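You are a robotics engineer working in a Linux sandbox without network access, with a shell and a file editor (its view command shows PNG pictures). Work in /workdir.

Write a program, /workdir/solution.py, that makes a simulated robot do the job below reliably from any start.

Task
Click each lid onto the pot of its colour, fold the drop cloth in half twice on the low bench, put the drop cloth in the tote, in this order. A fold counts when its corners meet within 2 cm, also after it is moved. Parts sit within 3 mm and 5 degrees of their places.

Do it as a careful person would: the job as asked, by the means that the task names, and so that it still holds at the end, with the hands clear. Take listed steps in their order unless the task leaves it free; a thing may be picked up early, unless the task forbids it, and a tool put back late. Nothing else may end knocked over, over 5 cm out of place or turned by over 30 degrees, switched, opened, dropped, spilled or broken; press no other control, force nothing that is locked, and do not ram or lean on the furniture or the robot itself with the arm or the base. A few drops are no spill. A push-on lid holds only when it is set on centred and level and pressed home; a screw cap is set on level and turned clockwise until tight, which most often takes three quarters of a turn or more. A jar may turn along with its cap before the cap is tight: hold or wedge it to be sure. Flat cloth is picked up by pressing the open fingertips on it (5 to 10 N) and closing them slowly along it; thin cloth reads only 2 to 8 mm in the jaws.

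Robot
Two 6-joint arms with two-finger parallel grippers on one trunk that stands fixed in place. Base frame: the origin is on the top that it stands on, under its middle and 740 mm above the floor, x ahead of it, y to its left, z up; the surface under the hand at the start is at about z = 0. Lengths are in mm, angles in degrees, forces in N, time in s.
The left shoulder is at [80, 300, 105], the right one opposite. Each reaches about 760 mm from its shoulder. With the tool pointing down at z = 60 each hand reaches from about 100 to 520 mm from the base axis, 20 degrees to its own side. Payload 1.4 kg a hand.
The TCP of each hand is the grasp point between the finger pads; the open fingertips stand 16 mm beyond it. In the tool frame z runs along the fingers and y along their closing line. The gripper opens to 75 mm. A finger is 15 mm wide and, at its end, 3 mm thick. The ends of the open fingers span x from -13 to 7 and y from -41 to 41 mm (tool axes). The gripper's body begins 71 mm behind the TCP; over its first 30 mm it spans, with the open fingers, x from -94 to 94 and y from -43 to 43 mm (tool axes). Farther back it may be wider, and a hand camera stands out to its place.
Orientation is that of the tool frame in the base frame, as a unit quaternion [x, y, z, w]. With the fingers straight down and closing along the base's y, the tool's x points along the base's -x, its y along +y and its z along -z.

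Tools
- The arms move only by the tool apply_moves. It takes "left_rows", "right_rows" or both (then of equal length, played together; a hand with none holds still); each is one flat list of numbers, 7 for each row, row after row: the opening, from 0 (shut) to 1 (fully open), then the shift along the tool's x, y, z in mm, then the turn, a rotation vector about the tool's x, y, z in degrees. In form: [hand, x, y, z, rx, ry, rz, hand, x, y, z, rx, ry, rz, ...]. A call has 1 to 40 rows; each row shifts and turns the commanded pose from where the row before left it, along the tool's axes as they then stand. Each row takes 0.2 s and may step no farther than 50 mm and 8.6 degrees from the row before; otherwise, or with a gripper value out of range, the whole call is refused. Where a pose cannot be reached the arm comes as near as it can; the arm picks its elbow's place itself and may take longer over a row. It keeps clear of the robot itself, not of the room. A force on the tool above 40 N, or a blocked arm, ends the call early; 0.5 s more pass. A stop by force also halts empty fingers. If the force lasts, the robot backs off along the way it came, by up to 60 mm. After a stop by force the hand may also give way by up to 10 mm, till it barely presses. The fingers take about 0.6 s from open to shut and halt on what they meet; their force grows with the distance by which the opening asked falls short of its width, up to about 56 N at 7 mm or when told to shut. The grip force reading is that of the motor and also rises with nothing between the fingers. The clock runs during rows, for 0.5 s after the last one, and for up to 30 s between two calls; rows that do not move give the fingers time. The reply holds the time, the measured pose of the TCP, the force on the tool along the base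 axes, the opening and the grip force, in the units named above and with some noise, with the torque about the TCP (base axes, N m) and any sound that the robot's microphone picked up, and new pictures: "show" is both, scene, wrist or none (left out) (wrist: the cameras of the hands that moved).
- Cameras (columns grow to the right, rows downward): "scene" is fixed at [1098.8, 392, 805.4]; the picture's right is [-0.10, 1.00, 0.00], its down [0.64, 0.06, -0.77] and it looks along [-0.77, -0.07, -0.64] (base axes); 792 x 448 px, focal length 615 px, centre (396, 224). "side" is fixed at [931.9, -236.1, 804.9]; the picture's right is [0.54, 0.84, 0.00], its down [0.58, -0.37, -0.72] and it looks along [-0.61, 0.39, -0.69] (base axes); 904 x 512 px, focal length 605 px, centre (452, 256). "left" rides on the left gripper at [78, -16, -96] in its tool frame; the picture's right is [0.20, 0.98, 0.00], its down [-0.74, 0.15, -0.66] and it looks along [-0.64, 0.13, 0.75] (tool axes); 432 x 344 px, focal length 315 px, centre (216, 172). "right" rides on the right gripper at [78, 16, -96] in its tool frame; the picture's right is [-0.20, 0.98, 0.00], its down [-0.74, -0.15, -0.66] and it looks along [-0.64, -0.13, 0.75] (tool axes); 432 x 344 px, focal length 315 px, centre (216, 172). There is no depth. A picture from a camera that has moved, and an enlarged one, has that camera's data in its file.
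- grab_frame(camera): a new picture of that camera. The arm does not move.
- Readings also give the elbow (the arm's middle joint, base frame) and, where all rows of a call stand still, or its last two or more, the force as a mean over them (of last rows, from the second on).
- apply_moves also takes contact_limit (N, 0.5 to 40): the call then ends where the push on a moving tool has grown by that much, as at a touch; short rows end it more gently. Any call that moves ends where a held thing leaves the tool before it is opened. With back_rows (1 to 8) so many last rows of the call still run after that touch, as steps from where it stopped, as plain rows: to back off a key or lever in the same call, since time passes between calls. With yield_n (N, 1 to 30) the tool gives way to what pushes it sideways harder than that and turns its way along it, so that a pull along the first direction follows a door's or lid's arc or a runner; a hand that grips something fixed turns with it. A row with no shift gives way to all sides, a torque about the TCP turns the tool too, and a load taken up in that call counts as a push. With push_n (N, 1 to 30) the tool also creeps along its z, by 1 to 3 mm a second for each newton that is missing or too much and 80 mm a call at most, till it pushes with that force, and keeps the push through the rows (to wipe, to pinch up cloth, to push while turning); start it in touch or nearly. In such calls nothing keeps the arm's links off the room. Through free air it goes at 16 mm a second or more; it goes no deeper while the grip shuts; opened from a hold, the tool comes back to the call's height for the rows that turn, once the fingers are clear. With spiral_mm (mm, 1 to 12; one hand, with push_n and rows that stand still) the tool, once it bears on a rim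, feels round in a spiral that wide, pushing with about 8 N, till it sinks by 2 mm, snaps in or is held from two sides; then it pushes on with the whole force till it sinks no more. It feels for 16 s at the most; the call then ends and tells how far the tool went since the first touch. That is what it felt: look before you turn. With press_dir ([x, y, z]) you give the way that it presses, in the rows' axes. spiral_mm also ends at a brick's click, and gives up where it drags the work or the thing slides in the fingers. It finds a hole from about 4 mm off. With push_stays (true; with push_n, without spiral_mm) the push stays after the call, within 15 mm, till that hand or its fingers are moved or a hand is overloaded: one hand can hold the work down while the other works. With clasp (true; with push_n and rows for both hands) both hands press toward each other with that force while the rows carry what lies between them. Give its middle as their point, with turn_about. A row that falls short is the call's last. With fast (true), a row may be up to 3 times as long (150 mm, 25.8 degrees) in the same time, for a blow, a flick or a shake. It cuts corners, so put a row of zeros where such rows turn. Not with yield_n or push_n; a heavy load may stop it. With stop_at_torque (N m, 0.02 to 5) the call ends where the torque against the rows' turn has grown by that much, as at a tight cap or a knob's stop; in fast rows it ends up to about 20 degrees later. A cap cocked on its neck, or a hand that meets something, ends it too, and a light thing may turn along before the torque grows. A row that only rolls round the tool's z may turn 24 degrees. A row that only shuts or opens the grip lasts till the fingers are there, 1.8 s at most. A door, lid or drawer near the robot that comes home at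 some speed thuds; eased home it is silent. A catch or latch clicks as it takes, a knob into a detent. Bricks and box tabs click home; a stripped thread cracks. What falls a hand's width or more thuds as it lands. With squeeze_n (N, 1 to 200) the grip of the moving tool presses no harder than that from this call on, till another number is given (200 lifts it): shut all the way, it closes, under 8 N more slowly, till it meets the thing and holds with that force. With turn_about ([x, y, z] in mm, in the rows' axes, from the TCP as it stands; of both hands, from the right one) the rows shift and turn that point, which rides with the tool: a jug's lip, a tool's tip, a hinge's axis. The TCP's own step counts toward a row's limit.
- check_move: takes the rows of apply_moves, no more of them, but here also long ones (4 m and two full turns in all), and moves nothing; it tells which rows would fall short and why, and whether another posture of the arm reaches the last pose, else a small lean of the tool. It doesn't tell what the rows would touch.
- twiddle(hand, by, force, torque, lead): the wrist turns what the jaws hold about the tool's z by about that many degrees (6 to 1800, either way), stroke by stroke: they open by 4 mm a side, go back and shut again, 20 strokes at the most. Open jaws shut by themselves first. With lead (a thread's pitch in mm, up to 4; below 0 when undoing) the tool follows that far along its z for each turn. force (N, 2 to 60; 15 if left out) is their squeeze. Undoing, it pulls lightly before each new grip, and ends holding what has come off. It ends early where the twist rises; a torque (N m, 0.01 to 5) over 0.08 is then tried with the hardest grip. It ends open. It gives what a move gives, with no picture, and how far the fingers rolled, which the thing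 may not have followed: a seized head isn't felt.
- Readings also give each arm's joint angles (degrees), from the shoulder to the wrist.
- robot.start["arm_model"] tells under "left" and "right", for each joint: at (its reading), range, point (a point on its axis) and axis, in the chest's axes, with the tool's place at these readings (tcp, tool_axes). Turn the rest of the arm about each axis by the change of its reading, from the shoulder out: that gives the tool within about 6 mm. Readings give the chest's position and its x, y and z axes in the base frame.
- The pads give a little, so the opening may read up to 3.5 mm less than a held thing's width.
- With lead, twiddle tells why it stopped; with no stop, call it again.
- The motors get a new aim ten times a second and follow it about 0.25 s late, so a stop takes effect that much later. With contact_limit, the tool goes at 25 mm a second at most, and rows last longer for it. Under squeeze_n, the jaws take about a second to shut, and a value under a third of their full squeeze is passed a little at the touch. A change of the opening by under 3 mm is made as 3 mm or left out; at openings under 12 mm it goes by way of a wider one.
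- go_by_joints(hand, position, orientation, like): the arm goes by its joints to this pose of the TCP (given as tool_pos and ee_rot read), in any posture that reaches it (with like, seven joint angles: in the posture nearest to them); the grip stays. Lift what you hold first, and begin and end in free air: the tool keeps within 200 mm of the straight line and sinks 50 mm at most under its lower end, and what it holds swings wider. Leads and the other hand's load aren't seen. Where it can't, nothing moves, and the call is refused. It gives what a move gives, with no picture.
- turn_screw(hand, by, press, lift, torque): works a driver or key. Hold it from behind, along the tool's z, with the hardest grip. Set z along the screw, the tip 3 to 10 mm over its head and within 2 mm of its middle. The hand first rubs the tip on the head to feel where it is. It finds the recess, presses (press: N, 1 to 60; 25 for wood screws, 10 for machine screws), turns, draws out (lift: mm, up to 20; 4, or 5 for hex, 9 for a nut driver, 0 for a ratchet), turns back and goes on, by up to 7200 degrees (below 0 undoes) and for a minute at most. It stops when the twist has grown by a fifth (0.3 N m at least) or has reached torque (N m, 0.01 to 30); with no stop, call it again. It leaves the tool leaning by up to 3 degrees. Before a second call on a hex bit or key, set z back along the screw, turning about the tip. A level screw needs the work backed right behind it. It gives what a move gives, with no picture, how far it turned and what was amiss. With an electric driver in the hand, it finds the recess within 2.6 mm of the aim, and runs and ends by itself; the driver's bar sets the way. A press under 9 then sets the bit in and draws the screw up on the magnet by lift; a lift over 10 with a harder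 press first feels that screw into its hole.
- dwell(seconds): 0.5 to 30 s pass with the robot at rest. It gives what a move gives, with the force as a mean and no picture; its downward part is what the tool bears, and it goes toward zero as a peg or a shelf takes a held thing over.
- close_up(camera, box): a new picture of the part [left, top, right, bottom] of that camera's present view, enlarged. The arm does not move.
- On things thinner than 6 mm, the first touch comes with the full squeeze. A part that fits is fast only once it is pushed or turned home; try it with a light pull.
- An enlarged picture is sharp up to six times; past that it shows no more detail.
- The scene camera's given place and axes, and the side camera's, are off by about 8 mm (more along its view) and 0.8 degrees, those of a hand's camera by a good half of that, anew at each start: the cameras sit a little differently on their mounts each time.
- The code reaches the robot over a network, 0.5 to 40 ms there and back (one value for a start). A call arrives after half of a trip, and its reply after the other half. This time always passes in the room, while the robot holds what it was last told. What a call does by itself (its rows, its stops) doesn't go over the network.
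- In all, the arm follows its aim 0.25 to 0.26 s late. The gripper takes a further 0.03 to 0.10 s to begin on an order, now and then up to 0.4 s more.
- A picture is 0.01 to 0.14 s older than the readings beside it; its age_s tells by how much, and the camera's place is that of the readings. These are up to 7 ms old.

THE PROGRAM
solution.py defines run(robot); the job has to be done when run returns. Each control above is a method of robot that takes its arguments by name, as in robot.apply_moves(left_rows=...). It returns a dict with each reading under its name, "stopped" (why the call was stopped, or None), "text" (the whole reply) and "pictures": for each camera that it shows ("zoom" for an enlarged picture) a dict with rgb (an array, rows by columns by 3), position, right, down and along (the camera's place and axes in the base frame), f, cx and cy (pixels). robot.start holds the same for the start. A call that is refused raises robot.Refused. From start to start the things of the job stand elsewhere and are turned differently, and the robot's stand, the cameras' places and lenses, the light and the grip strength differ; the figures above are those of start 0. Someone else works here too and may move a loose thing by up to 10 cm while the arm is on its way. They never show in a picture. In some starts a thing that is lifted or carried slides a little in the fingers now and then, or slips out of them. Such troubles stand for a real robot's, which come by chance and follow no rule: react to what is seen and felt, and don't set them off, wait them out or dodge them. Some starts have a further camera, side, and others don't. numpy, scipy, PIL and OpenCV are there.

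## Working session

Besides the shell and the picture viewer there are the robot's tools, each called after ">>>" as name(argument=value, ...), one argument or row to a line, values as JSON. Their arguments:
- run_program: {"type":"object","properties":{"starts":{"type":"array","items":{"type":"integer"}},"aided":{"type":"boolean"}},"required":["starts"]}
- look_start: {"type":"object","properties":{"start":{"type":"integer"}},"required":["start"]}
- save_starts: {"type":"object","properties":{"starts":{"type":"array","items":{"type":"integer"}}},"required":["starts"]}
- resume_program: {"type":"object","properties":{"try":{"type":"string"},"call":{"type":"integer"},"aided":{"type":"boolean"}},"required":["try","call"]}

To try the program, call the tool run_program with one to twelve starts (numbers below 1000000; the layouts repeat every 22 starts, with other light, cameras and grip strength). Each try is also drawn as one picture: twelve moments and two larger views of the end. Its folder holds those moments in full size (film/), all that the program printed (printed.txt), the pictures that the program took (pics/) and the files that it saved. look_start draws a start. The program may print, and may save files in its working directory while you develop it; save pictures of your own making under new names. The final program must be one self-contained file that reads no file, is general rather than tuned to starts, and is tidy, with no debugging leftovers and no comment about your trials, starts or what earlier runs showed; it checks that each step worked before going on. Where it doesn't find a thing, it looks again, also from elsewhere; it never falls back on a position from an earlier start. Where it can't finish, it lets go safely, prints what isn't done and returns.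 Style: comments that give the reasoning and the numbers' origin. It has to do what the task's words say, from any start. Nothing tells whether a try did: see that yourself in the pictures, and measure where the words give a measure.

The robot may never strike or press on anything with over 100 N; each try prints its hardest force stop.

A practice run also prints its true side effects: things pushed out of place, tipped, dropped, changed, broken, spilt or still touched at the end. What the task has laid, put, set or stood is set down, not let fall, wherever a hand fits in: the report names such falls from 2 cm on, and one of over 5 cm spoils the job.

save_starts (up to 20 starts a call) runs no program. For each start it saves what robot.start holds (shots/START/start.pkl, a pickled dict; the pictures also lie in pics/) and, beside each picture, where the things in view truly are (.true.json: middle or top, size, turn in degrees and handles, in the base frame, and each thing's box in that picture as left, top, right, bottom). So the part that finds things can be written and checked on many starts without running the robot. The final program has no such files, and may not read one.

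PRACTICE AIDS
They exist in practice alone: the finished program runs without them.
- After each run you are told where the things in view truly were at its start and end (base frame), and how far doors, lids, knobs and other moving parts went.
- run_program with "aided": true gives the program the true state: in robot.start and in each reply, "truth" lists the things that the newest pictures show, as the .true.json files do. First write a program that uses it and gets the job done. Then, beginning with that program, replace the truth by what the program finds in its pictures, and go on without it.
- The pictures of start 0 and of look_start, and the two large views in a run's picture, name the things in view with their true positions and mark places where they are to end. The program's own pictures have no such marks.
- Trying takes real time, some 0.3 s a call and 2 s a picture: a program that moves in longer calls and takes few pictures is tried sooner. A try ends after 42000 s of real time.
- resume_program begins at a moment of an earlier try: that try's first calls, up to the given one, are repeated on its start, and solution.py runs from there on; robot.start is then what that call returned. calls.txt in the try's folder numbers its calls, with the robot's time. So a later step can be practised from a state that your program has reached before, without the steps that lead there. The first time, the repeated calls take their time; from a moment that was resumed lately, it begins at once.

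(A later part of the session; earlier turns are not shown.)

```bash
cd /workdir; cat src/j_stow.py | cut -c1-170
```

```text
# ----------------------------------------------------------------------------
# Stowing: only one arm reaches into the tote. Hung from one hand the layers would fan out,
# so the hand drags the cloth over the rim, where friction keeps them together. It leads the
# cloth by the corner where both folds meet: the rim would part the layers of an open edge.
# ----------------------------------------------------------------------------

# A packet is the frame of the folded cloth's middle. Its leading corner lies at -QUARTER.
QUARTER = np.array([WIDTH / 4, HALF_LONG / 2])
TRAIL = heading(QUARTER)  # dragged, the cloth trails this far off the packet's way ahead
HITCH = 175.0  # and it turns like a trailer of this length
SWING = 72 * DEG  # pulled more sideways than this, it would fold over
# The fingertips' way from the tote's middle: toward its far wall, along it, and up. It enters at
# one end and swings the cloth round toward the other, till its long side lies along the tote's.
# A lower hand would draw the tote along.
WAY_IN = ((-150, -95, 105), (-60, -95, 115), (25, -85, 110))
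WAY_ROUND = ((75, -48, 90), (96, 40, 70), (88, 116, 30))


def trail(tip, tail, stops):
    """Where the cloth's tail is at each of the hand's next stops."""
    tails = []
    for stop in stops:
        for tip in np.linspace(tip, stop, 10):
            tail = tip + HITCH * unit(at_height(tail - tip, 0))
        tails.append(tail)
    return np.array(tails)


class Stower(Folder):
    def packet_of(self, lower):
        frame, width = self.frame_of(lower)
        return Frames(frame(-QUARTER[0], width / 2), frame.yaw, frame.side)

    @staticmethod
    def packet_corner(packet, side):
        """The leading corner (-1) or the open ones (1)."""
        return Corner(packet(*side * QUARTER), packet.yaw + packet.side * np.pi / 4 + np.pi * (side > 0))

    def tote_frame(self, side):
        """The tote's middle, with the way ahead to its far long wall."""
        ahead = self.tote.axes[:, 1] * np.sign(self.tote.axes[:, 1] @ (self.tote.place - self.middle))
        return Frames(at_height(self.tote.place, 0), heading(ahead), side)

    # -- lining the cloth up with the tote --------------------------------------

    def find_packet(self, expected):
        """The folded cloth as the fixed cameras show it, about there."""
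        self.among(self.drapes(50), lambda: self.park(square_round(expected.origin, 120, 60, 0)))
        charts = [self.chart(shot, expected.origin, 270, 2.5, 2 * LAYER)
                  for shot in self.fixed_shots(box_corners(expected.origin, [250, 250, 5]))]
        ahead, across, turned = grid(*[np.arange(-100, 101, 5)] * 2, np.arange(-69, 70, 3) * DEG)
        packets = Frames(expected(ahead, across), expected.yaw + turned, expected.side)
        pairs = [(QUARTER * (out + at * out[::-1]) - 9 * out, QUARTER * (out + at * out[::-1]) + 9 * out)
                 for out in RING[::12, :2] for at in np.linspace(-0.8, 0.8, 7)]
        fits = outline_fits(charts, packets, pairs)
        best = fits > fits.max() - 1
        note('packet', fits.max(), best.sum(), packets.origin[best].mean(0), packets.yaw[best].mean() / DEG, 'expected', expected.origin, expected.yaw / DEG)
        if fits.max() < 9:
            return expected
        return Frames(packets.origin[best].mean(0), packets.yaw[best].mean(), expected.side)

    def make_room(self, packet):
        """Slides the cloth to where its leading corner is easy to take, and the others have room
        to swing round the trailer's axle."""
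        x, y = grid(*[np.arange(-200, 201, 20)] * 2)
        shifts = np.c_[x, y, 0 * x]
        corners = self.packet_corner(Frames(packet.origin + shifts, packet.yaw + 0 * x, packet.side), -1)
        places = scoop(26).place(corners)
        cost = (self.strain_at_bench(self.stower, places, corners.inward, 20, True, 69, alone=True)[0] / 2
                + shortfall(self.room(places + HITCH * along(corners.inward), 30), 185, 0) / 4
                + norm(shifts) / 40 + 3 * shifts.any(1))
        note('room', cost[len(cost) // 2], cost.min(), shifts[cost.argmin()])
        shift = shifts[cost.argmin()]
        if cost.min() < cost[len(cost) // 2]:
            # Drawn from ahead of its middle, the cloth does not turn.
            self.set_jaws({self.near: 30})
            if self.slide(self.near, packet.origin + 3 * LAYER * UP + 30 * unit(shift), shift, 10,
                          cloth=self.drapes(35)):
                see(self, 'shoved')
                return self.find_packet(Frames(packet.origin + shift, packet.yaw, packet.side))
        return packet

    def way_to_tote(self, tip, tail, tote):
        """The hand's stops, round the cloth till that trails behind it, and on over the rim."""
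        stops = [at_height(tip, 15)]
        for goal in WAY_IN:
            while tote.measure(stops[-1])[0] < goal[0] - 25 and len(stops) < 30:
                pull = heading(stops[-1] - tail)
                tip = stops[-1] + 50 * along(pull + np.clip(wrap(heading(tote(*goal) - stops[-1]) - pull), -SWING, SWING))
                tail = tip + HITCH * unit(at_height(tail - tip, 0))
                stops.append(at_height(tip, np.clip(150 - self.from_tote(tip), 28, goal[2])))
        return np.array(stops)

    def leading_yaw(self, corner, tote):
        """Whether the hand faces the cloth or away from it: as the way winds up its wrist less."""
        tail = corner.place + HITCH * along(corner.inward)
        stops = self.way_to_tote(corner.place, tail, tote)
        rolls = heading(trail(corner.place, tail, stops) - stops) - heading(stops - self.stower.base)
        return min((0, np.pi), key=lambda yaw: np.abs(wrap(rolls + yaw)).max())

    # -- over the rim -----------------------------------------------------------

    def drag(self, arm, stops, tail):
        """Leads the cloth through these stops. The hand turns along with the cloth, whose tail
        is at first in this place. Gives where it is then."""
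        postures = [arm.q]
        for stop, tail in zip(stops, trail(arm.tip, tail, stops)):
            postures.append(self.upright(arm, stop, heading(tail - stop) + arm.hold.yaw, postures[-1]))
        note('clear', self.clearance(arm, through(postures, 12), touch=30).min())
        if not self.follow({arm: through(postures, 12)}, 90, rest=1):
            raise Trouble(f"the cloth was not carried through: {self.stop}")
        see(self, 'stow')
        return tail

    def cloth_on_rim(self):
        """How long a part of the tote's rim shows its colour to no fixed camera."""
        tote, middle = self.tote, Tote.HALF - Tote.WALL / 2
        turning = np.array([(1, 1), (-1, 1), (-1, -1), (1, -1), (1, 1)]) * middle
        rim = tote.place + np.c_[through(turning, 25), np.full(100, Tote.HEIGHT)] @ tote.axes.T
        seen, blue = np.zeros((2, 100), bool)
        for shot in self.fixed_shots(box_corners(tote.place + 30 * UP, [220, 200, 30])):
            keep(self, shot, 'rim')
            near = rim[:, None] + np.vstack([4 * RING[::12], 9 * RING[::12], -8 * UP])
            seen |= shot.sees(rim)
            blue |= shot.sees(rim) & (shot.sample(shot.scores["blue"], near).max(1) > 0.4)
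        note('rim', seen.sum(), np.flatnonzero(seen & ~blue))
        return (seen & ~blue).mean() * 4 * middle.sum()

    def stow(self, lower):
        """Puts the folded cloth in the tote, and sees that its corners still meet. Gives what is amiss."""
        self.look_for_tote()
        arm, packet = self.stower, self.make_room(self.find_packet(self.packet_of(lower)))
        corner, tote = self.packet_corner(packet, -1), self.tote_frame(packet.side)
        corner = self.take_stack(arm, corner, scoop(26, 4, self.leading_yaw(corner, tote)), spread=20)
        see(self, 'scooped')
        tail = arm.tip + HITCH * along(corner.inward)
        stops = self.way_to_tote(arm.tip, tail, tote)
        note('way', np.array(stops).round().tolist())
        tail = self.drag(arm, stops, tail)
        self.find_tote(self.tote.place)
        tote = self.tote_frame(packet.side)
        tail = self.drag(arm, [tote(*stop) for stop in WAY_ROUND], tail)
        # Raising the hand draws the cloth's tail in.
        for up in (130, 170):
            if self.cloth_on_rim() <= 25:
                break
            self.drag(arm, [at_height(arm.tip, up), arm.tip], tail)
        yaw = heading(tail - arm.tip) - packet.side * TRAIL
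        packet = Frames(at_height(arm.tip + 125 * unit(tail - arm.tip), 0), yaw, packet.side)
        self.lift_off([arm])
        self.stowed = True
        self.carry({arm: [at_height(arm.tip - 30 * unit(at_height(arm.tip - arm.base, 0)), 130)]})
        save(self, 'in', packet=packet)
        self.look_for_tote()
        see(self, 'stowed')
        gap = self.check_stack(arm, self.packet_corner(packet, 1), 4, GAP_ALLOWED).gap
        self.look_for_tote()
        see(self, 'end')
        if self.cloth_on_rim() > 25:
            self.begin_anew("the cloth hangs over the tote's rim")
            return ["the cloth hangs over the tote's rim"]
        return [] if gap <= GAP_ALLOWED else ["the cloth's corners are not seen to meet"]
```

```bash
cd /workdir; sed -n '/^def setup/,/^def /p' exp/lab_nip.py | cut -c1-220; cat mk.sh; sed -n '1,/def press_on/p' src/f_hands.py | sed -n '/def plan_touch/,$p' | cut -c1-160; sed -n '/def dip/,/^    def [a-ce-z]/p;/def nudge/,/def settle/p;/def straight/,/^    def [a-rt-z]/p' src/*.py | cut -c1-150
```

```text
def setup(robot,run='085_start19',name='short'):
    m=load(robot,run,Stower,name);m.take(robot.start)
    for a in m.arms: a.wound=np.zeros(6);a.push=np.zeros(3)
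    return m
def put(m):
cd /workdir; cat exp/util.py - > exp/_x.py; python3 build.py exp/_x.py
    def plan_touch(self, arm, place, yaw, **options):
        cost, tools = self.strain_at_bench(arm, place, yaw, **options)
        if np.isinf(cost[0]):
            raise Trouble(f"the cloth lies out of the {arm.name} hand's reach")
        return tools[0]

    # -- moving ---------------------------------------------------------------

    def tip_path(self, arm, tips, wish=None):
        """A joint path along these fingertip places. The attitude goes over to a new wish,
        and as the hand rises to fingers that point outward, which reach highest."""
        # The wrist cannot hold the hand up right in front of its own foot.
        out = (tips - arm.base) * [1, 1, 0]
        tips = tips + unit(out) * np.maximum(np.minimum(215, 120 + tips[:, 2] / 2) - norm(out), 0)[:, None]
        old, arm.wish = arm.wish, arm.wish if wish is None else wish
        lows = pose_line((UP, old), (UP, arm.wish), len(tips) + 1)[1][1:]
        # Rolled so, the jaws lie flat in the plane of the hanging cloth.
        roll = -70 * DEG * np.sin(arm.hold.yaw) if arm.hold else 0.0
        highs = tool_axes(heading(tips - arm.base), 70 * DEG + 0 * tips[:, 2]) @ turn(2, roll)
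        axes = blend(lows, highs, (tips[:, 2] - 130) / 380)
        path = [arm.q]
        for tip, wanted in zip(tips, blend(arm.pose[1], axes, np.arange(1, len(tips) + 1) / 20)):
            path.append(posture(arm, tip, wanted, path[-1]))
        place, tool = arm.forward(np.array(path[1:]))
        if norm(place + tool @ TIP - tips).max() > 40:
            raise Trouble(f"the {arm.name} arm cannot reach")

    def carry(self, ways, wishes=None, speed=150.0, rest=0, ease=(2, 3)):
        """Moves these arms' fingertips together through their stops."""
        paths = {arm: self.tip_path(arm, through([arm.tip, *stops], max(4, 48 // len(stops))),
                                    (wishes or {}).get(arm)) for arm, stops in ways.items()}
        arm = next(iter(paths))
        note('carry', {a.name: ways[a][-1] for a in ways}, 'gap', self.gap_between(arm, paths[arm], paths.get(self.other(arm))).min(), 'clear', [int(self.cleara
        if not self.follow(paths, speed, rest, ease):
            raise Trouble(f"the cloth was not carried through: {self.stop}")

    def look_at(self, arm, target, yaw, cloth, distance=270):
        """A picture of a place from about that far, as steep as can be, facing about this way;
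        None if the camera cannot get there."""
        off, lean, far = grid(np.arange(-90, 91, 15), np.arange(-25, 46, 10),
                              np.arange(220, 461, 40))
        tools, mount = tool_axes(yaw + off * DEG, lean * DEG), self.mounts[arm]
        sight = tools @ (mount.ray(mount.size * [0.5, 0.28]) @ mount.tool)
        q = arm.inverse(target - far[:, None] * sight - tools @ mount.mount[0], tools)
        cost = np.abs(off) / 12 + np.abs(far - distance) / 30 + 12 * (1 + sight[:, 2])
        cost += shortfall(arm.room_in_joints(q) / DEG, 12, 4)
        # Pots and tote, 62 mm high, should not stand in the line of sight.
        cost += shortfall(self.room(target + 62 * sight / sight[:, 2:]), 45, -np.inf) / 6

        def go():
            free = np.flatnonzero(self.is_free(arm, q, 20))
            for k in free[np.argsort(cost[free])][:8]:
                path = self.route(arm, q[k])
                if path is not None and self.follow({arm: path}, 260):
                    return self.hand_shot(arm)
            return None

        return self.among(cloth, go)

    def press_on(self, arm, place, tool, force):
    def straight(self, arm, place, tool=None, speed=120.0, rest=0):
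        pose = arm.pose
        line = pose_line(pose, (place, pose[1] if tool is None else tool))
        return self.follow({arm: arm.inverse(*line)}, speed, rest)

    def nudge(self, arm, shift):
    def nudge(self, arm, shift):
        """A small, exact shift of the fingertips by the three big joints. A joint that turns
        back must first wind its spring through the friction; that is done in parts, so that
        it does not overshoot."""
        step = np.linalg.solve(arm.jacobian(arm.q, arm.tip)[:, :3], shift)
        step[np.abs(step) < 0.04 * DEG] = 0
        way, most = np.sign(step), arm.friction(arm.q)[:3] + [BACKLASH, 0, 0]
        wound = way * arm.lead[:3] / most
        lead = np.where(way == 0, arm.lead[:3], way * most * np.clip(wound + 0.25, 0.25, 1))
        start, before = arm.aim, arm.reading
        aim = start + np.r_[0.9 * step + lead - arm.lead[:3], 0, 0, 0]
        played = self.send({arm: [start + (aim - start) * t for t in (0.5, 0.85, 1, 1)]})
        moved = (arm.reading - before)[:3]
        slack = np.clip(arm.slack + moved[0], -BACKLASH, BACKLASH)
        moved[0] -= slack - arm.slack
        arm.slack = slack
        arm.lead[:3] = np.where(way * moved > 0.05 * DEG, way * most,
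                                np.clip(lead + 0.9 * step, -most, most))
        return played

    def settle(self, arm, tip, tolerance=1.5, tries=4):
    def dip(self, arm, depth):
        """Lowers the hand by the shoulder alone. That arc is nearly upright, and no other
        joint stirs in its friction."""
        step = depth / -arm.jacobian(arm.q, arm.tip)[2, 1]
        lead = np.sign(depth) * arm.friction(arm.q)[1]
        aim = arm.aim + np.eye(6)[1] * (step + lead - arm.lead[1])
        arm.lead[1] = lead
        self.send({arm: np.linspace(arm.aim, aim, 6)[1:]})

    def set_lid_on(self, arm, held, pot, yaw):
```

```bash
cd /workdir; cat > exp/lab_draw.py <<'E'
def tr(m,arm):
    m.hand_shot(arm)
    if not [t for t in m.robot.truth if t['name']=='drop cloth']: m.fixed_shots()
    return truth_corners(m)
def draw(m,arm,kb,kt,force,step=15,inner=18,outer=6,tilt=2,pin=True):
    c=tr(m,arm);B,T=at_height(c[kb],1),at_height(c[kt],1);u=unit(B-T);gap=norm(B-T);step=min(step,gap)
    opening=step+inner+outer if pin else 6
    corner=Corner(T,heading(-u))
    p=Pinch(inner-opening/2*pin,opening,0,2,np.pi/2,tilt*DEG*pin)
    tool,_=m.approach(arm,corner,p,spread=10,both_ways=True)
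    m.press_on(arm,p.place(corner),p.tilted(tool,corner),force)
    R=turn(2,heading(u));c1=tr(m,arm);t1=arm.tip
    if pin: m.sweep_finger(arm,step*u)
    else:
        pl,tl=arm.pose;m.send({arm:m.aims_for(arm,arm.inverse(pl+np.outer(np.r_[np.linspace(0,1,6)[1:],1,1]*(step+5),u),tl))})
    c2=tr(m,arm);keep(m,m.hand_shot(arm),'drawn');t2=arm.tip;o=arm.opening
    m.bear(arm,0*UP,2);m.carry({arm:[arm.tip+45*UP]},speed=80);c3=tr(m,arm)
    f=lambda c:(((c[kb]-B)@R).round().astype(int).tolist(),((c[kt]-B)@R).round().astype(int).tolist())
    note('DRAW',arm.name,'F',force,'pin',pin,'tilt',tilt,'step %.0f'%step,'o %.0f>%.0f'%(opening,o),'tip',((t1-B)@R).round(),((t2-t1)@R).round(),'| lower,top',f(c),f(c1),f(c2),f(c3),'others',((c3-c)@R)[[k for k in range(4) if k not in (kb,kt)]].round().astype(int).tolist())
E
(cat exp/lab_nip.py exp/lab_draw.py; cat <<'E'
def main(robot):
    m=setup(robot);f=m.plan_fold();f.origin=f(15)
    lower=m.double_over(f,WIDTH,m.strain_at_edge,both_ways=True)
    m.set_down_on(lower,f(50)-f(0))
    m.pat({a:Corner(c.place+f(50)-f(0),c.inward) for a,c in lower.items()})
    see(m,'patted');save(m,'p',lower=lower)
    m.carry({arm: [at_height(arm.tip, 110)] for arm in m.arms})
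    ks={}
    for a in m.arms:
        c=tr(m,a);k=np.argsort(norm(c-lower[a].place))[:2];ks[a]=sorted(k,key=lambda k:f.measure(c[k])[0])
    for kw in (dict(force=3,pin=False),dict(force=5),dict(force=3),dict(force=8,tilt=5),dict(force=5,step=20),dict(force=5)):
        for a in (m.near,m.far):
            try: draw(m,a,*ks[a],**kw)
            except Trouble as t: note('DRAW trouble',t)
    see(m,'end')
E
) | sh mk.sh
```

```text
(no output)
```

>>> resume_program(
  try="085_start19",
  call=216,
  aided=true,
)

```text
start 19: the program crashed; ended at 377 s after 0 calls; force stops 0; side effects: drop cloth is still touched; picture: runs/105_start19/film.png
truly, at the start (base frame, mm): pot lid middle [409.0, -248.0, 19.0], turned 120.0 degrees; pot lid middle [485.0, -239.0, 19.0], turned 90.0 degrees; pot lid middle [245.0, -239.0, 19.0], turned 90.0 degrees; pot lid middle [320.0, -264.0, 19.0], turned -15.0 degrees; drop cloth middle [352.0, 167.0, 27.0], its own corners [[292.0, 277.0, 1.0], [335.0, 172.0, 1.0], [292.0, 75.0, 1.0], [402.0, 119.0, 53.0]], 15% lying open; low bench top [200.0, 180.0, 0.0], turned 90.0 degrees; tote top [400.0, 551.0, 4.0], turned 109.0 degrees; paint pot board middle [365.0, -185.0, 9.0], turned 90.0 degrees; paint pot strip middle [365.0, -149.0, 33.0], turned 90.0 degrees; tote middle [400.0, 551.0, 30.0], turned 109.0 degrees
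truly, at the end (base frame, mm): pot lid middle [409.0, -248.0, 19.0], turned 120.0 degrees; pot lid middle [485.0, -239.0, 19.0], turned 90.0 degrees; pot lid middle [245.0, -239.0, 19.0], turned 90.0 degrees; pot lid middle [320.0, -264.0, 19.0], turned -15.0 degrees; drop cloth middle [404.0, 140.0, 301.0], its own corners [[369.0, 284.0, 547.0], [358.0, 1.0, 543.0], [417.0, -40.0, 62.0], [421.0, 309.0, 73.0]], 13% lying open; low bench top [200.0, 180.0, 0.0], turned 90.0 degrees; tote top [400.0, 551.0, 4.0], turned 109.0 degrees
Traceback (most recent call last):
  File "solution.py", line 3529, in run
    main(robot if type(robot).__name__ == 'Replay' else Recorder(robot))
    ~~~~^^^^^^^^^^^^^^^^^^^^^^^^^^^^^^^^^^^^^^^^^^^^^^^^^^^^^^^^^^^^^^^^
  File "solution.py", line 3651, in main
    m=setup(robot);f=m.plan_fold();f.origin=f(15)
                     ~~~~~~~~~~~^^
  File "solution.py", line 2949, in plan_fold
    return cheapest(self.frames(np.arange(-45, 46, 5), 10), lying, holding, folding)
  File "solution.py", line 2334, in cheapest
    total = total + finer(frames)
                    ~~~~~^^^^^^^^
  File "solution.py", line 2940, in holding
    return sum(self.strain_aloft(arm, f(0.54 * LONG, across, 0.45 * LONG))
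  File "solution.py", line 2940, in <genexpr>
    return sum(self.strain_aloft(arm, f(0.54 * LONG, across, 0.45 * LONG))
               ~~~~~~~~~~~~~~~~~^^^^^^^^^^^^^^^^^^^^^^^^^^^^^^^^^^^^^^^^^^
  File "solution.py", line 1865, in strain_aloft
    return (cost.min(1) + shortfall(self.clearance(arm, q, 0), 45, 15) / 10
                                    ~~~~~~~~~~~~~~^^^^^^^^^^^
  File "solution.py", line 395, in clearance
    for thing in self.things + self.cloth:
                               ^^^^^^^^^^
AttributeError: 'Stower' object has no attribute 'cloth'
```

```bash
cd /workdir; d=$(ls -d runs/105*); tail -5 $d/printed.txt | cut -c1-200; grep -E "DRAW|##" $d/notes.txt | sed 's/  */ /g' | cut -c1-330
```

```text
                                    ~~~~~~~~~~~~~~^^^^^^^^^^^
  File "solution.py", line 395, in clearance
    for thing in self.things + self.cloth:
                               ^^^^^^^^^^
AttributeError: 'Stower' object has no attribute 'cloth'
```

```bash
cd /workdir; grep -n -A12 "^def load" exp/*.py dev/*.py build.py | head -16 | cut -c1-200; diff <(grep -ho "self\.[a-z_]* *[,=]" bak/src_085/[a-d]*.py | tr -d ' ,=' | sort -u) <(grep -ho "self\.[a-z_]* *[,=]" src/[a-d]*.py | tr -d ' ,=' | sort -u); grep -n "self.cloth\b" src/[a-f]*.py | head
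python3 - <<'E'
s=open('/workdir/exp/lab_nip.py').read()
s=s.replace("    for a in m.arms: a.wound=np.zeros(6);a.push=np.zeros(3)\n    return m","    m.cloth=[]\n    for a in m.arms:\n        a.wound=np.zeros(6);a.push=np.zeros(3)\n        if a.hold: a.hold.time=0\n    return m")
open('/workdir/exp/lab_nip.py','w').write(s)
E
cat > exp/m_draw.py <<'E'
def main(robot):
    m=setup(robot);f=m.plan_fold();f.origin=f(15)
    lower=m.double_over(f,WIDTH,m.strain_at_edge,both_ways=True)
    m.set_down_on(lower,f(50)-f(0))
    m.pat({a:Corner(c.place+f(50)-f(0),c.inward) for a,c in lower.items()})
    see(m,'patted');save(m,'p',lower=lower)
    m.carry({arm: [at_height(arm.tip, 110)] for arm in m.arms})
    ks={}
    for a in m.arms:
        c=tr(m,a);k=np.argsort(norm(c-lower[a].place))[:2];ks[a]=sorted(k,key=lambda k:f.measure(c[k])[0])
    for kw in (dict(force=3,pin=False),dict(force=5),dict(force=3),dict(force=8,tilt=5),dict(force=5,step=20),dict(force=5)):
        for a in (m.near,m.far):
            try: draw(m,a,*ks[a],**kw)
            except Trouble as t: note('DRAW trouble',t)
    see(m,'end')
E
cat exp/lab_nip.py exp/lab_draw.py exp/m_draw.py | sh mk.sh
```

```text
dev/cam.py:20:def load(path):
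dev/cam.py-21-    path=path.replace('.png','')
dev/cam.py-22-    p=json.load(open(path+'.json'));p['rgb']=cv2.imread(path+'.png')[:,:,::-1].copy();return View(p)
dev/cam.py-23-def cube(c,r):
dev/cam.py-24-    r=np.ones(3)*r
dev/cam.py-25-    return np.array(c)+np.array([[i,j,k] for i in(-1,1) for j in(-1,1) for k in(-1,1)])*r
dev/cam.py-26-def sheet(ims,cols,path,w=None):
dev/cam.py-27-    H=max(i.shape[0] for i in ims);W=max(i.shape[1] for i in ims)
dev/cam.py-28-    out=np.zeros((H*((len(ims)+cols-1)//cols),W*cols,3),np.uint8)
dev/cam.py-29-    for k,i in enumerate(ims):
dev/cam.py-30-        if i.ndim==2: i=np.dstack([i]*3)
dev/cam.py-31-        out[k//cols*H:k//cols*H+i.shape[0],k%cols*W:k%cols*W+i.shape[1]]=i
dev/cam.py-32-    if w and out.shape[1]>w: out=cv2.resize(out,None,fx=w/out.shape[1],fy=w/out.shape[1],interpolation=cv2.INTER_AREA)
--
dev/devtools.py:39:def load(robot, run, kind, name='state'):
dev/devtools.py-40-    import glob
11a12
> self.cloth
40a42
> self.push
64a67
> self.wound
src/b_motion.py:44:        self.things, self.cloth = [], []  # each has a method distance(points)
src/b_motion.py:59:        for thing in self.things + self.cloth:
src/b_motion.py:239:        self.cloth = cloth
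src/b_motion.py:243:            self.cloth = []
src/b_motion.py:276:                    and wide_enough(self.clearance(arm, path, ignore=self.cloth), way)
```

>>> resume_program(
  try="085_start19",
  call=216,
  aided=true,
)

```text
start 19: the program ran to its end; ended at 639 s after 221 calls; force stops 0; side effects: none; picture: runs/106_start19/film.png
truly, at the start (base frame, mm): pot lid middle [409.0, -248.0, 19.0], turned 120.0 degrees; pot lid middle [485.0, -239.0, 19.0], turned 90.0 degrees; pot lid middle [245.0, -239.0, 19.0], turned 90.0 degrees; pot lid middle [320.0, -264.0, 19.0], turned -15.0 degrees; drop cloth middle [352.0, 167.0, 27.0], its own corners [[292.0, 277.0, 1.0], [335.0, 172.0, 1.0], [292.0, 75.0, 1.0], [402.0, 119.0, 53.0]], 15% lying open; low bench top [200.0, 180.0, 0.0], turned 90.0 degrees; tote top [400.0, 551.0, 4.0], turned 109.0 degrees; paint pot board middle [365.0, -185.0, 9.0], turned 90.0 degrees; paint pot strip middle [365.0, -149.0, 33.0], turned 90.0 degrees; tote middle [400.0, 551.0, 30.0], turned 109.0 degrees
truly, at the end (base frame, mm): pot lid middle [409.0, -248.0, 19.0], turned 120.0 degrees; pot lid middle [485.0, -239.0, 19.0], turned 90.0 degrees; pot lid middle [245.0, -239.0, 19.0], turned 90.0 degrees; pot lid middle [320.0, -264.0, 19.0], turned -15.0 degrees; drop cloth middle [377.0, 162.0, 3.0], its own corners [[344.0, 366.0, 4.0], [211.0, 47.0, 11.0], [195.0, 47.0, 2.0], [327.0, 373.0, 1.0]], 52% lying open; low bench top [200.0, 180.0, 0.0], turned 90.0 degrees; tote top [400.0, 551.0, 4.0], turned 109.0 degrees; tote middle [400.0, 551.0, 30.0], turned 109.0 degrees; paint pot strip middle [365.0, -149.0, 33.0], turned 90.0 degrees; paint pot board middle [365.0, -185.0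, 9.0], turned 90.0 degrees
saved p after own call 41
```

```bash
cd /workdir; d=$(ls -d runs/106*); tail -5 $d/printed.txt | cut -c1-200; grep -E "DRAW|##" $d/notes.txt | sed 's/  */ /g' | cut -c1-330
```

```text
saved p after own call 41
3: ## hang t=384 [[290, 375, 510], [169, 82, 499], [200, 66, 12], [334, 389, 33]] sides [317 488 350 479] [('l', 0, 21, 1.5, 'F'), ('r', 1, 16, 1.5, 'F')]
8: ## half t=390 [[611, 220, 251], [477, -52, 244], [211, 45, 1], [374, 362, 1]] sides [303 373 356 372] [('l', 0, 18, 1.5, 'F'), ('r', 1, 17, 1.5, 'F')]
26: ## placed t=414 [[431, 323, 25], [275, 41, 22], [211, 45, 1], [374, 361, 1]] sides [322 67 355 72] [('l', 0, 18, 1.5, 'F'), ('r', 1, 13, 1.5, 'F')]
41: ## patted t=431 [[394, 351, 6], [249, 39, 7], [210, 45, 1], [372, 362, 1]] sides [344 39 355 25] []
59: DRAW left F 3 pin False tilt 2 step 15 o 6>6 tip [-41. -0. -2.] [12. 1. 0.] | lower,top ([0, 0, 0], [-25, 0, 5]) ([2, 0, 0], [-23, 1, 1]) ([14, 1, 0], [-11, 2, 1]) ([16, 4, 0], [-9, 4, 4]) others [[-1, 2, 0], [-1, 2, 0]]
74: DRAW right F 3 pin False tilt 2 step 15 o 6>5 tip [-57. 1. 3.] [ 9. -1. 1.] | lower,top ([0, 0, 0], [-39, 0, 6]) ([0, 0, 0], [-38, 0, 2]) ([7, -2, 0], [-31, -1, 2]) ([8, -2, 0], [-30, -2, 4]) others [[-1, -1, 0], [-1, -1, 0]]
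88: DRAW left F 5 pin True tilt 2 step 15 o 39>23 tip [-20. 1. -2.] [1. 0. 1.] | lower,top ([0, 0, 0], [-25, 0, 4]) ([0, -1, -1], [-24, 0, 1]) ([-4, 0, -1], [-16, 1, 1]) ([1, 2, 0], [-19, 2, 5]) others [[0, 1, 0], [0, 1, 0]]
103: DRAW right F 5 pin True tilt 2 step 15 o 39>23 tip [-37. 0. 3.] [ 0. -0. 0.] | lower,top ([0, 0, 0], [-38, 0, 4]) ([0, -1, 0], [-38, -1, 5]) ([-6, 2, 0], [-30, 0, 4]) ([-1, -1, 3], [-28, 1, 5]) others [[-1, 0, -1], [0, 0, 0]]
117: DRAW left F 3 pin True tilt 2 step 15 o 39>23 tip [-18. 1. -1.] [3. 2. 1.] | lower,top ([0, 0, 0], [-21, 0, 4]) ([1, 0, -1], [-20, 0, 1]) ([-3, 3, 0], [-9, 2, 1]) ([3, 1, 0], [-12, 2, 4]) others [[1, -2, -1], [3, -3, 1]]
132: DRAW right F 3 pin True tilt 2 step 15 o 39>23 tip [-28. 0. 3.] [-1. -0. 0.] | lower,top ([0, 0, 4], [-29, 0, 4]) ([0, 0, -1], [-29, 0, 4]) ([-1, 0, 3], [-24, 0, 4]) ([3, 0, 5], [-25, 0, 5]) others [[-1, 0, 0], [0, 0, 0]]
146: DRAW left F 8 pin True tilt 5 step 15 o 39>24 tip [-12. 2. -2.] [2. 1. 0.] | lower,top ([0, 0, 0], [-16, 0, 4]) ([1, 0, 0], [-15, 0, 1]) ([0, 8, 0], [-8, 0, 1]) ([11, 1, 0], [-7, 1, 3]) others [[0, 1, 0], [-1, 2, 0]]
161: DRAW right F 8 pin True tilt 5 step 15 o 39>22 tip [-25. 1. 4.] [ 5. -0. -0.] | lower,top ([0, 0, 5], [-28, 0, 5]) ([1, -1, -1], [-28, 0, 5]) ([-2, -1, -1], [-26, 0, 1]) ([0, 0, 4], [-27, 0, 5]) others [[0, 0, 0], [0, 0, 0]]
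175: DRAW left F 5 pin True tilt 2 step 18 o 42>22 tip [-13. 1. -1.] [-1. 2. 0.] | lower,top ([0, 0, 0], [-18, 0, 3]) ([1, 0, 0], [-18, 0, 1]) ([-3, 5, 0], [-12, 0, 1]) ([5, 7, 0], [-9, 1, 3]) others [[0, 1, 0], [1, 0, 0]]
190: DRAW right F 5 pin True tilt 2 step 20 o 44>25 tip [-24. 1. 3.] [ 5. -1. 0.] | lower,top ([0, 0, 4], [-28, 0, 5]) ([1, 1, -1], [-28, 0, 6]) ([-7, 2, -1], [-17, -3, 6]) ([0, 3, 3], [-18, -3, 5]) others [[0, 0, 0], [1, -1, 0]]
204: DRAW left F 5 pin True tilt 2 step 15 o 39>23 tip [-13. -1. -1.] [-0. 1. 0.] | lower,top ([0, 0, 0], [-17, 0, 3]) ([0, 0, 0], [-17, 0, 1]) ([-2, 2, 0], [-12, -1, 1]) ([7, -6, 0], [-11, -1, 3]) others [[0, 1, 0], [1, -1, 0]]
219: DRAW right F 5 pin True tilt 2 step 15 o 39>23 tip [-18. 1. 3.] [-2. -1. 1.] | lower,top ([0, 0, 3], [-20, 0, 5]) ([0, 1, -1], [-20, 0, 6]) ([-11, 1, -1], [-20, 1, 13]) ([1, 0, 1], [-15, -1, 10]) others [[0, 0, 0], [0, 0, 0]]
221: ## end t=639 [[344, 366, 4], [211, 47, 11], [195, 47, 2], [327, 373, 1]] sides [345 18 351 18] []
```

```bash
cd /workdir; for d in runs/08[5-9]_* runs/09* runs/10[0-4]*; do grep -A1 -E "## (squared|scooped|stow|stowed|drawn|end) " $d/notes.txt 2>/dev/null | grep -v "^--" | awk -v d=${d#runs/} '/## (squared|scooped|stow|stowed|drawn) /{printf "\n%s %s ", d, $3; i=index($0,"sides"); printf "%s", substr($0,i,24)} /L2 L3/{i=index($0,"[["); j=index($0,"tip"); printf " %s", substr($0,i,j-i)}'; done | cut -c1-170 | grep -v "^$" | head -100
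```

```text
085_start1 scooped sides [16 20 28 23] [('l
085_start1 stow sides [16 21 29 23] [('l
085_start1 stow sides [16 21 29 23] [('l
085_start1 stow sides [15 21 30 23] [('l
085_start1 stow sides [17 20 29 24] [('l
085_start1 stow sides [31 13 46 21] [('l
085_start1 stow sides [ 17  15 146 139] 
085_start1 stowed sides [ 17  15 147 140] 
085_start12 scooped sides [19 15 14  5] [('l
085_start12 stow sides [19 14 12  5] [('l
085_start12 stow sides [18 14 12  5] [('l
085_start12 stow sides [19 14 12  5] [('l
085_start12 stow sides [19 14  7  3] [('l
085_start12 stow sides [18 24 21 18] [('l
085_start12 stow sides [19 19 22 21] [('l
085_start12 drawn sides [17 21 13 16] [('l
085_start12 drawn sides [18 22 12 16] [('l
085_start12 stowed sides [18 22 12 16] []
085_start13 scooped sides [18 19 26 15] [('l
085_start13 stow sides [18 20 25 14] [('l
085_start13 stow sides [18 18 25 15] [('l
085_start13 stow sides [19 20 25 15] [('l
085_start13 stow sides [54 22 17 44] [('l
085_start13 stow sides [32 31 14 34] [('l
085_start13 stow sides [22 35 14 33] [('l
085_start13 stowed sides [22 36 14 34] []
085_start14 scooped sides [16  4 28 26] [('l
085_start14 stow sides [16  5 28 27] [('l
085_start14 stow sides [18  4 29 28] [('l
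085_start14 stow sides [17  4 30 27] [('l
085_start14 stow sides [15 14 34 29] [('l
085_start14 stow sides [18 16 39 28] [('l
085_start14 stow sides [114   2 136  47] 
085_start14 stowed sides [116   2 137  47] 
085_start15 scooped sides [205  12  37 187] 
085_start15 stow sides [205  13  36 189] 
085_start15 stow sides [205  12  40 186] 
085_start15 stow sides [204  12  44 185] 
085_start15 stow sides [198  12  68 186] 
085_start15 stow sides [199  12  76 186] 
085_start15 stow sides [201  10  82 188] 
085_start15 stowed sides [201  10  82 188] 
085_start19 scooped sides [26 21  9  3] [('l
085_start19 stow sides [25 20  9  3] [('l
085_start19 stow sides [27 22  8  2] [('l
085_start19 stow sides [28 22  8  2] [('l
085_start19 stow sides [25 22  9  4] [('l
085_start19 stow sides [16 20  6  4] [('l
085_start19 stow sides [17 21  6  3] [('l
085_start19 stowed sides [17 21  6  3] []
085_start3 scooped sides [40 24 11 19] [('l
085_start3 stow sides [40 24 11 19] [('l
085_start3 stow sides [42 25 12 19] [('l
085_start3 stow sides [42 25 13 18] [('l
085_start3 stow sides [69 27 56 20] [('l
085_start3 stow sides [139  33 154  19] 
085_start3 stow sides [221  33 237  19] 
085_start3 drawn sides [239  33 256  18] 
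085_start3 drawn sides [248  32 264  18] 
085_start3 stowed sides [248  33 263  19] 
085_start5 scooped sides [51 53 47  5] [('l
085_start5 stow sides [51 53 46  4] [('l
085_start5 stow sides [51 52 46  4] [('l
085_start5 stow sides [51 52 47  6] [('l
085_start5 stow sides [49 49 45 18] [('l
085_start5 stow sides [62 30 62 15] [('l
085_start5 stow sides [82 93 46 16] [('l
085_start5 stowed sides [82 93 46 17] []
085_start7 scooped sides [13  4 18 11] [('l
085_start7 stow sides [13  8 18 10] [('l
085_start7 stow sides [12  7 17  9] [('l
085_start7 stow sides [15  8 15  9] [('l
085_start7 stow sides [17 14 15  9] [('l
085_start7 stow sides [20 26 15 12] [('l
085_start7 stow sides [ 8 25 18 17] [('l
085_start7 drawn sides [13 25 24 21] [('l
085_start7 drawn sides [18 25 29 23] [('l
085_start7 stowed sides [18 25 30 23] []
088_start19 squared sides [349   3 347   6] 
088_start19 squared sides [349   3 347   6] 
088_start19 squared sides [17 12 10 10] []
089_start19 squared sides [22 13 18 11] []
089_start19 scooped sides [24 15 16 11] [('l
089_start19 stow sides [29 26 17 12] [('l
089_start19 stow sides [15 22 21 15] [('l
089_start19 stowed sides [15 23 20 14] []
091_start19 squared sides [26 20  9  5] []
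092_start19 squared sides [45 36 40  5] [] [[-3, 4, 0], [6, -32, 17], [-30, -29, 19]] MAX 46 top 37.00 
093_start19 squared sides [21 25 22  8] [] [[-5, 7, 0], [17, 1, 3], [4, -18, 11]] MAX 29 top 24.00 
094_start19 squared sides [ 9 22 20  6] [] [[-3, 5, 0], [17, 2, 0], [-2, -7, 7]] MAX 22 top 27.00 
095_start19 squared sides [17 16 27  3] [] [[2, 2, 1], [28, -4, 5], [13, -8, 9]] MAX 29 top 22.00 
096_start19 squared sides [ 21 169 163  12]  [[11, -4, 0], [-94, -129, 2], [21, -4, 0]] MAX 170 top 40.00 
096_start19 scooped sides [ 18 168 164  11]  [[11, 4, 0], [-13, -159, 2], [17, 7, 2]] MAX 169 top 73.00 
096_start19 stow sides [ 34 168 161  20]  [[9, -13, 13], [-99, -130, 38], [-19, 18, 22]] MAX 169 top 105.00 
096_start19 stow sides [194 172 206  23]  [[18, -14, 0], [-160, -83, 80], [-183, 65, -4]] MAX 216 top 96.00 
096_start19 stow sides [203 169 217  24]  [[20, -13, 0], [-170, -84, 78], [-194, 62, -4]] MAX 227 top 98.00 
096_start19 stow sides [208 172 219  27]  [[23, -14, 0], [-168, -91, 77], [-200, 58, -4]] MAX 235 top 96.00 
096_start19 stowed sides [208 172 220  28]  [[24, -14, 0], [-166, -94, 77], [-201, 53, -4]] MAX 236 top 96.00  [[24, -14, 0], [-166, -94, 77], [-201, 53, -4]] MAX 236 top
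097_start19 squared sides [18 13  7  5] [] [[5, 1, 0], [6, -4, 6], [1, -17, 7]] MAX 19 top 27.00 
097_start19 scooped sides [23 20 10  5] [('l [[4, 3, 0], [10, -1, 7], [8, -21, 7]] MAX 26 top 67.00 
```

```bash
cd /workdir/dev; cat ks.py | cut -c1-200; cat hv.py | cut -c1-200
```

```text
"""ks.py RUN regex cols [width]: kept shots whose 'name tag H|F' matches; fixed ones cropped round the cloth"""
from kept import *
import re
cols=int(sys.argv[3]);W=int(sys.argv[4]) if len(sys.argv)>4 else 1700//cols
ims=[]
for s in shots(sys.argv[1]):
    t='%s %s %s'%(s.name,s.tag,'H' if s.hand else 'F')
    if not re.search(sys.argv[2],t): continue
    im=s.rgb
    if not s.hand and s.corners is not None:
        P=np.vstack([s.corners,[s.middle],2*np.array(s.middle)-s.corners]);u=s.pixel(P);c=(u.min(0)+u.max(0))/2;h=max(np.ptp(u[:,0])/2,np.ptp(u[:,1])/2/.8)+90/s.mm_per_pixel(P.mean(0));k=W/2/h
        im=cv2.warpAffine(im,np.array([[k,0,W/2-k*c[0]],[0,k,W*.4-k*c[1]]]),(W,int(W*.8)),flags=cv2.INTER_CUBIC)
    else: im=cv2.resize(im,(W,int(W*im.shape[0]/im.shape[1])),interpolation=cv2.INTER_AREA)[:int(W*.8)].copy()
    ims.append(label(im,t[4:-2]))
print(len(ims));sheet(ims,cols,'/workdir/view/a.png')
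"""hv.py cols W run:a-b ... : hand views with true corners"""
from kept import *
cols=int(sys.argv[1]);W=int(sys.argv[2]);ims=[];C={}
for a in sys.argv[3:]:
    pat,r=a.split(':');lo,hi=map(int,r.split('-'))
    if pat not in C: C={pat:[s for s in shots(pat) if s.hand and s.name.split(':')[0]==pat.replace('_start','/')]}
    for s in C[pat]:
        if not lo<=s.call<=hi: continue
        im=s.rgb.copy()
        if s.corners is not None:
            for k,u in enumerate(s.pixel(s.corners)):
                if np.abs(u).max()<3000: cv2.circle(im,tuple(int(x) for x in u),2,(255,0,0),-1);cv2.putText(im,str(k),(int(u[0])+5,int(u[1])+12),0,.5,(255,0,0),1)
        ims.append(label(cv2.resize(im,(W,int(W*.8)),interpolation=cv2.INTER_AREA),s.name[4:]+' '+s.tag[:12]))
print(len(ims));sheet(ims,cols,'/workdir/view/a.png')
```

```bash
cd /workdir/dev; python3 ks.py 104 "placed H" 6 310
```

```text
20
```

View /workdir/view/a.png

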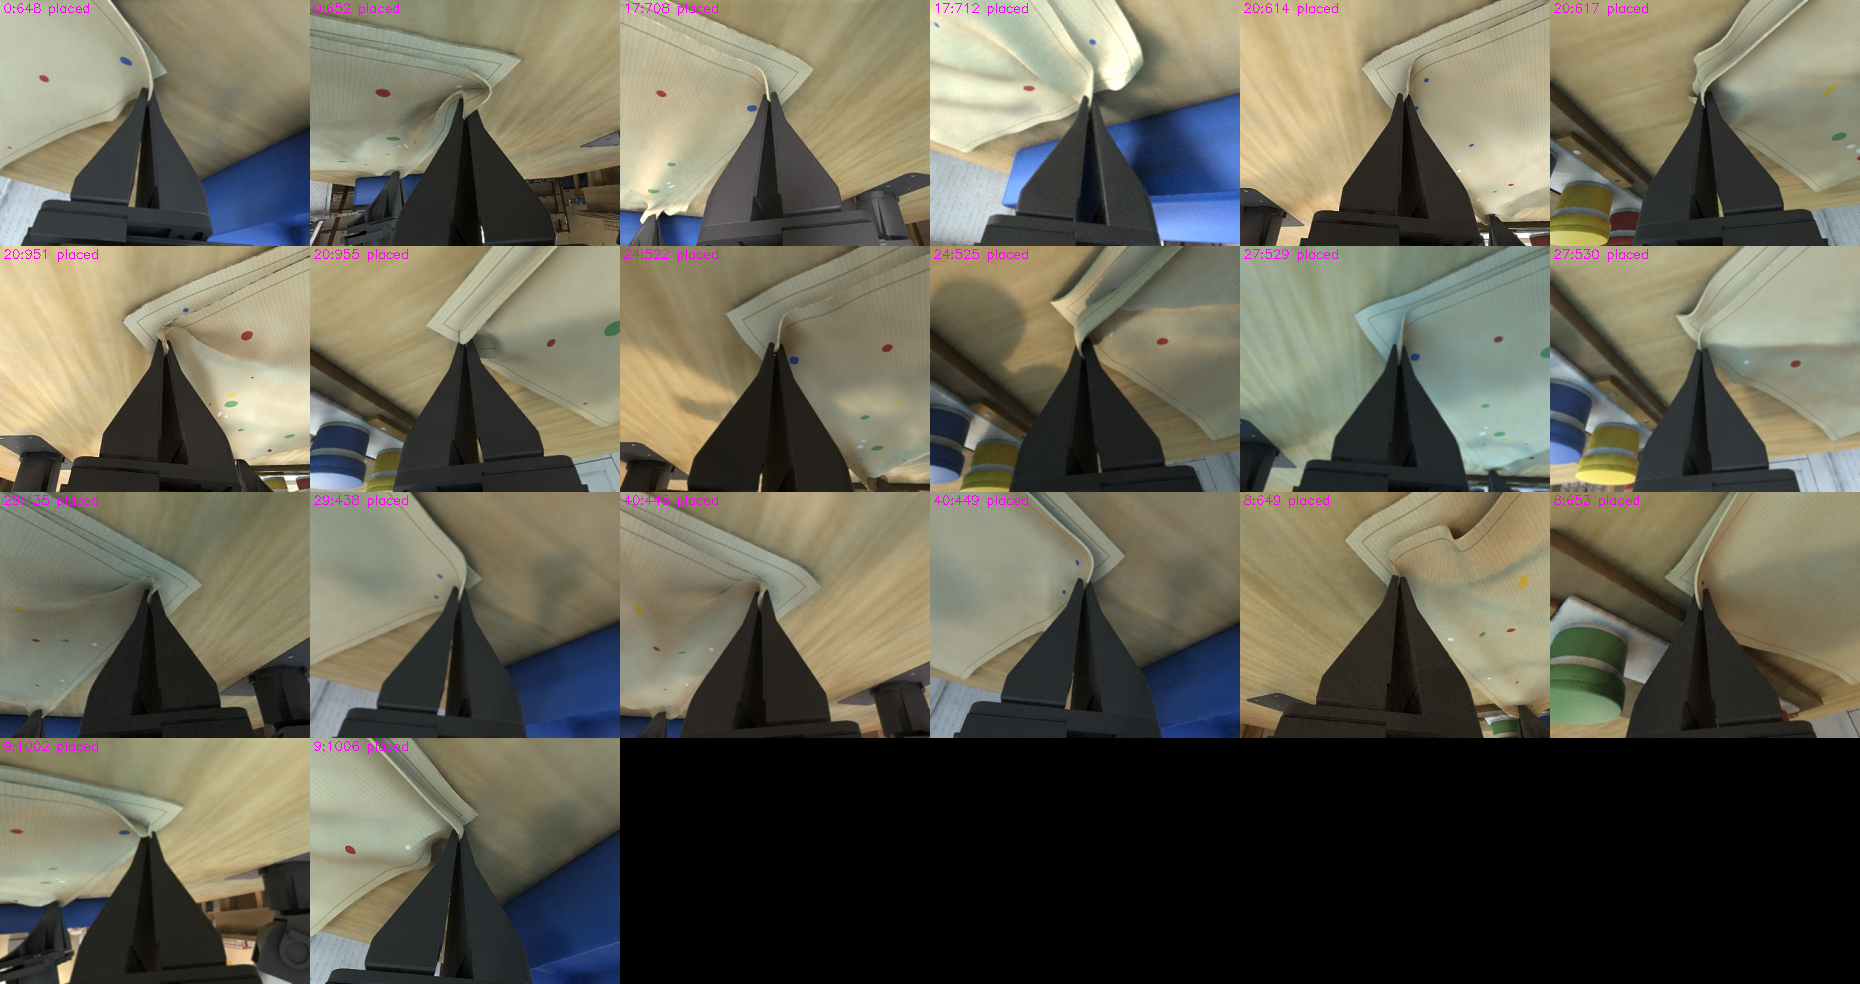

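```bash
cd /workdir; cat >> exp/lab_draw.py <<'E'
def rel(m,arm,corner,ks): return ((tr(m,arm)[ks]-corner.place)@turn(2,corner.inward)).round().astype(int).tolist()
def unsweep(m,arm,sweep):
    place,tool=arm.pose
    line=at_height(tool[:,1],0)*np.sign(tool[:,1]@sweep)
    steps=np.r_[np.linspace(10,norm(sweep),7),norm(sweep),norm(sweep)]
    m.send({arm:m.aims_for(arm,arm.inverse(place+np.outer(steps,line)/2,tool))},{arm:(arm.opening+steps)/JAW})
def renip(m,arm,inward,ks,tilts,force=4,inset=27,release=1,held=23,side=1,lift=45):
    c=tr(m,arm);T=Corner(at_height(c[ks[-1]],1),inward);u=along(inward)
    for tilt in tilts:
        p=Pinch(inset-20.5,41,0,2,side*np.pi/2,tilt*DEG)
        tool,_=m.approach(arm,T,p,spread=10,both_ways=True) if tilt==tilts[0] else (tool,0)
        r0=rel(m,arm,T,ks)
        m.press_on(arm,p.place(T)+(len(ks)*1.5-1)*UP,p.tilted(tool,T),force)
        o=m.shut_on_cloth(arm,force,30*u)
        note('NIP',arm.name,'tilt',tilt,'F',force,'inset',inset,'o',o,r0,'>',rel(m,arm,T,ks),'tip',((arm.tip-T.place)@turn(2,inward)).round());keep(m,m.hand_shot(arm),'nip')
        if o>0.5: break
        m.bear(arm,0*UP,2);m.carry({arm:[arm.tip+25*UP]},speed=80);m.set_jaws({arm:41},2)
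        T=Corner(at_height(tr(m,arm)[ks[-1]],1),inward)
    else: return
    arm.hold=Hold(arm,T,p,0)
    m.carry({arm:[arm.tip+lift*UP+20*u]},speed=80,rest=1)
    c=tr(m,arm);up=[k for k in ks if c[k][2]>22];low=[k for k in ks if k not in up] or ks;keep(m,m.hand_shot(arm),'up')
    B=Corner(at_height(c[low].mean(0),1) if len(up)<len(ks) else T.place,inward);r1=rel(m,arm,B,ks)
    for z in (20,9+len(ks)): m.carry({arm:[B.place+held*u+z*UP]},speed=50,rest=1)
    m.settle(arm,B.place+held*u+(5+len(ks))*UP,2,3)
    if release:
        m.dip(arm,arm.tip[2]-1.5*len(ks));m.bear(arm,-3*UP)
    r2=rel(m,arm,B,ks);tip=((arm.tip-B.place)@turn(2,inward)).round()
    if release:
        unsweep(m,arm,-34*u);m.bear(arm,0*UP,2);arm.hold=None;m.carry({arm:[arm.tip+45*UP]},speed=80)
    else: m.let_go([arm],45)
    r3=rel(m,arm,B,ks);keep(m,m.hand_shot(arm),'let')
    m.pat({arm:B});keep(m,m.hand_shot(arm),'pat')
    note('PUT',arm.name,'rel',release,'lifted',len(up),'up',r1,'tip',tip,'down',r2,'let',r3,'pat',rel(m,arm,B,ks))
E
cat > exp/m_draw.py <<'E'
OFFSET=0
def main(robot):
    m=setup(robot);f=m.plan_fold();f.origin=f(15)
    lower=m.double_over(f,WIDTH,m.strain_at_edge,both_ways=True)
    m.set_down_on(lower,0*UP);m.pat(lower)
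    see(m,'patted');save(m,'p',lower=lower)
    m.carry({arm: [at_height(arm.tip, 110)] for arm in m.arms})
    ks={m.near:[3,0],m.far:[2,1]}
    for kw in (dict(release=1),dict(release=0),dict(release=1,inset=22),dict(release=1,inset=32),dict(release=0,inset=22)):
        for a in (m.near,m.far):
            try: renip(m,a,lower[a].inward,ks[a],(-5,-2,1,4),**kw)
            except Trouble as t: note('PUT trouble',t)
    see(m,'end')
E
cat exp/lab_nip.py exp/lab_draw.py exp/m_draw.py | sh mk.sh
```

```text
(no output)
```

>>> resume_program(
  try="085_start19",
  call=216,
  aided=true,
)

```text
start 19: the program ran to its end; ended at 1011 s after 487 calls; force stops 0; side effects: none; picture: runs/107_start19/film.png
truly, at the start (base frame, mm): pot lid middle [409.0, -248.0, 19.0], turned 120.0 degrees; pot lid middle [485.0, -239.0, 19.0], turned 90.0 degrees; pot lid middle [245.0, -239.0, 19.0], turned 90.0 degrees; pot lid middle [320.0, -264.0, 19.0], turned -15.0 degrees; drop cloth middle [352.0, 167.0, 27.0], its own corners [[292.0, 277.0, 1.0], [335.0, 172.0, 1.0], [292.0, 75.0, 1.0], [402.0, 119.0, 53.0]], 15% lying open; low bench top [200.0, 180.0, 0.0], turned 90.0 degrees; tote top [400.0, 551.0, 4.0], turned 109.0 degrees; paint pot board middle [365.0, -185.0, 9.0], turned 90.0 degrees; paint pot strip middle [365.0, -149.0, 33.0], turned 90.0 degrees; tote middle [400.0, 551.0, 30.0], turned 109.0 degrees
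truly, at the end (base frame, mm): pot lid middle [409.0, -248.0, 19.0], turned 120.0 degrees; pot lid middle [485.0, -239.0, 19.0], turned 90.0 degrees; pot lid middle [245.0, -239.0, 19.0], turned 90.0 degrees; pot lid middle [320.0, -264.0, 19.0], turned -15.0 degrees; drop cloth middle [349.0, 159.0, 2.0], its own corners [[304.0, 371.0, 1.0], [178.0, 64.0, 4.0], [175.0, 54.0, 1.0], [346.0, 364.0, 1.0]], 53% lying open; low bench top [200.0, 180.0, 0.0], turned 90.0 degrees; tote top [398.0, 563.0, 4.0], turned 106.0 degrees; tote middle [398.0, 563.0, 30.0], turned 106.0 degrees; paint pot strip middle [365.0, -149.0, 33.0], turned 90.0 degrees; paint pot board middle [365.0, -185.0, 9.0], turned 90.0 degrees
saved p after own call 40
```

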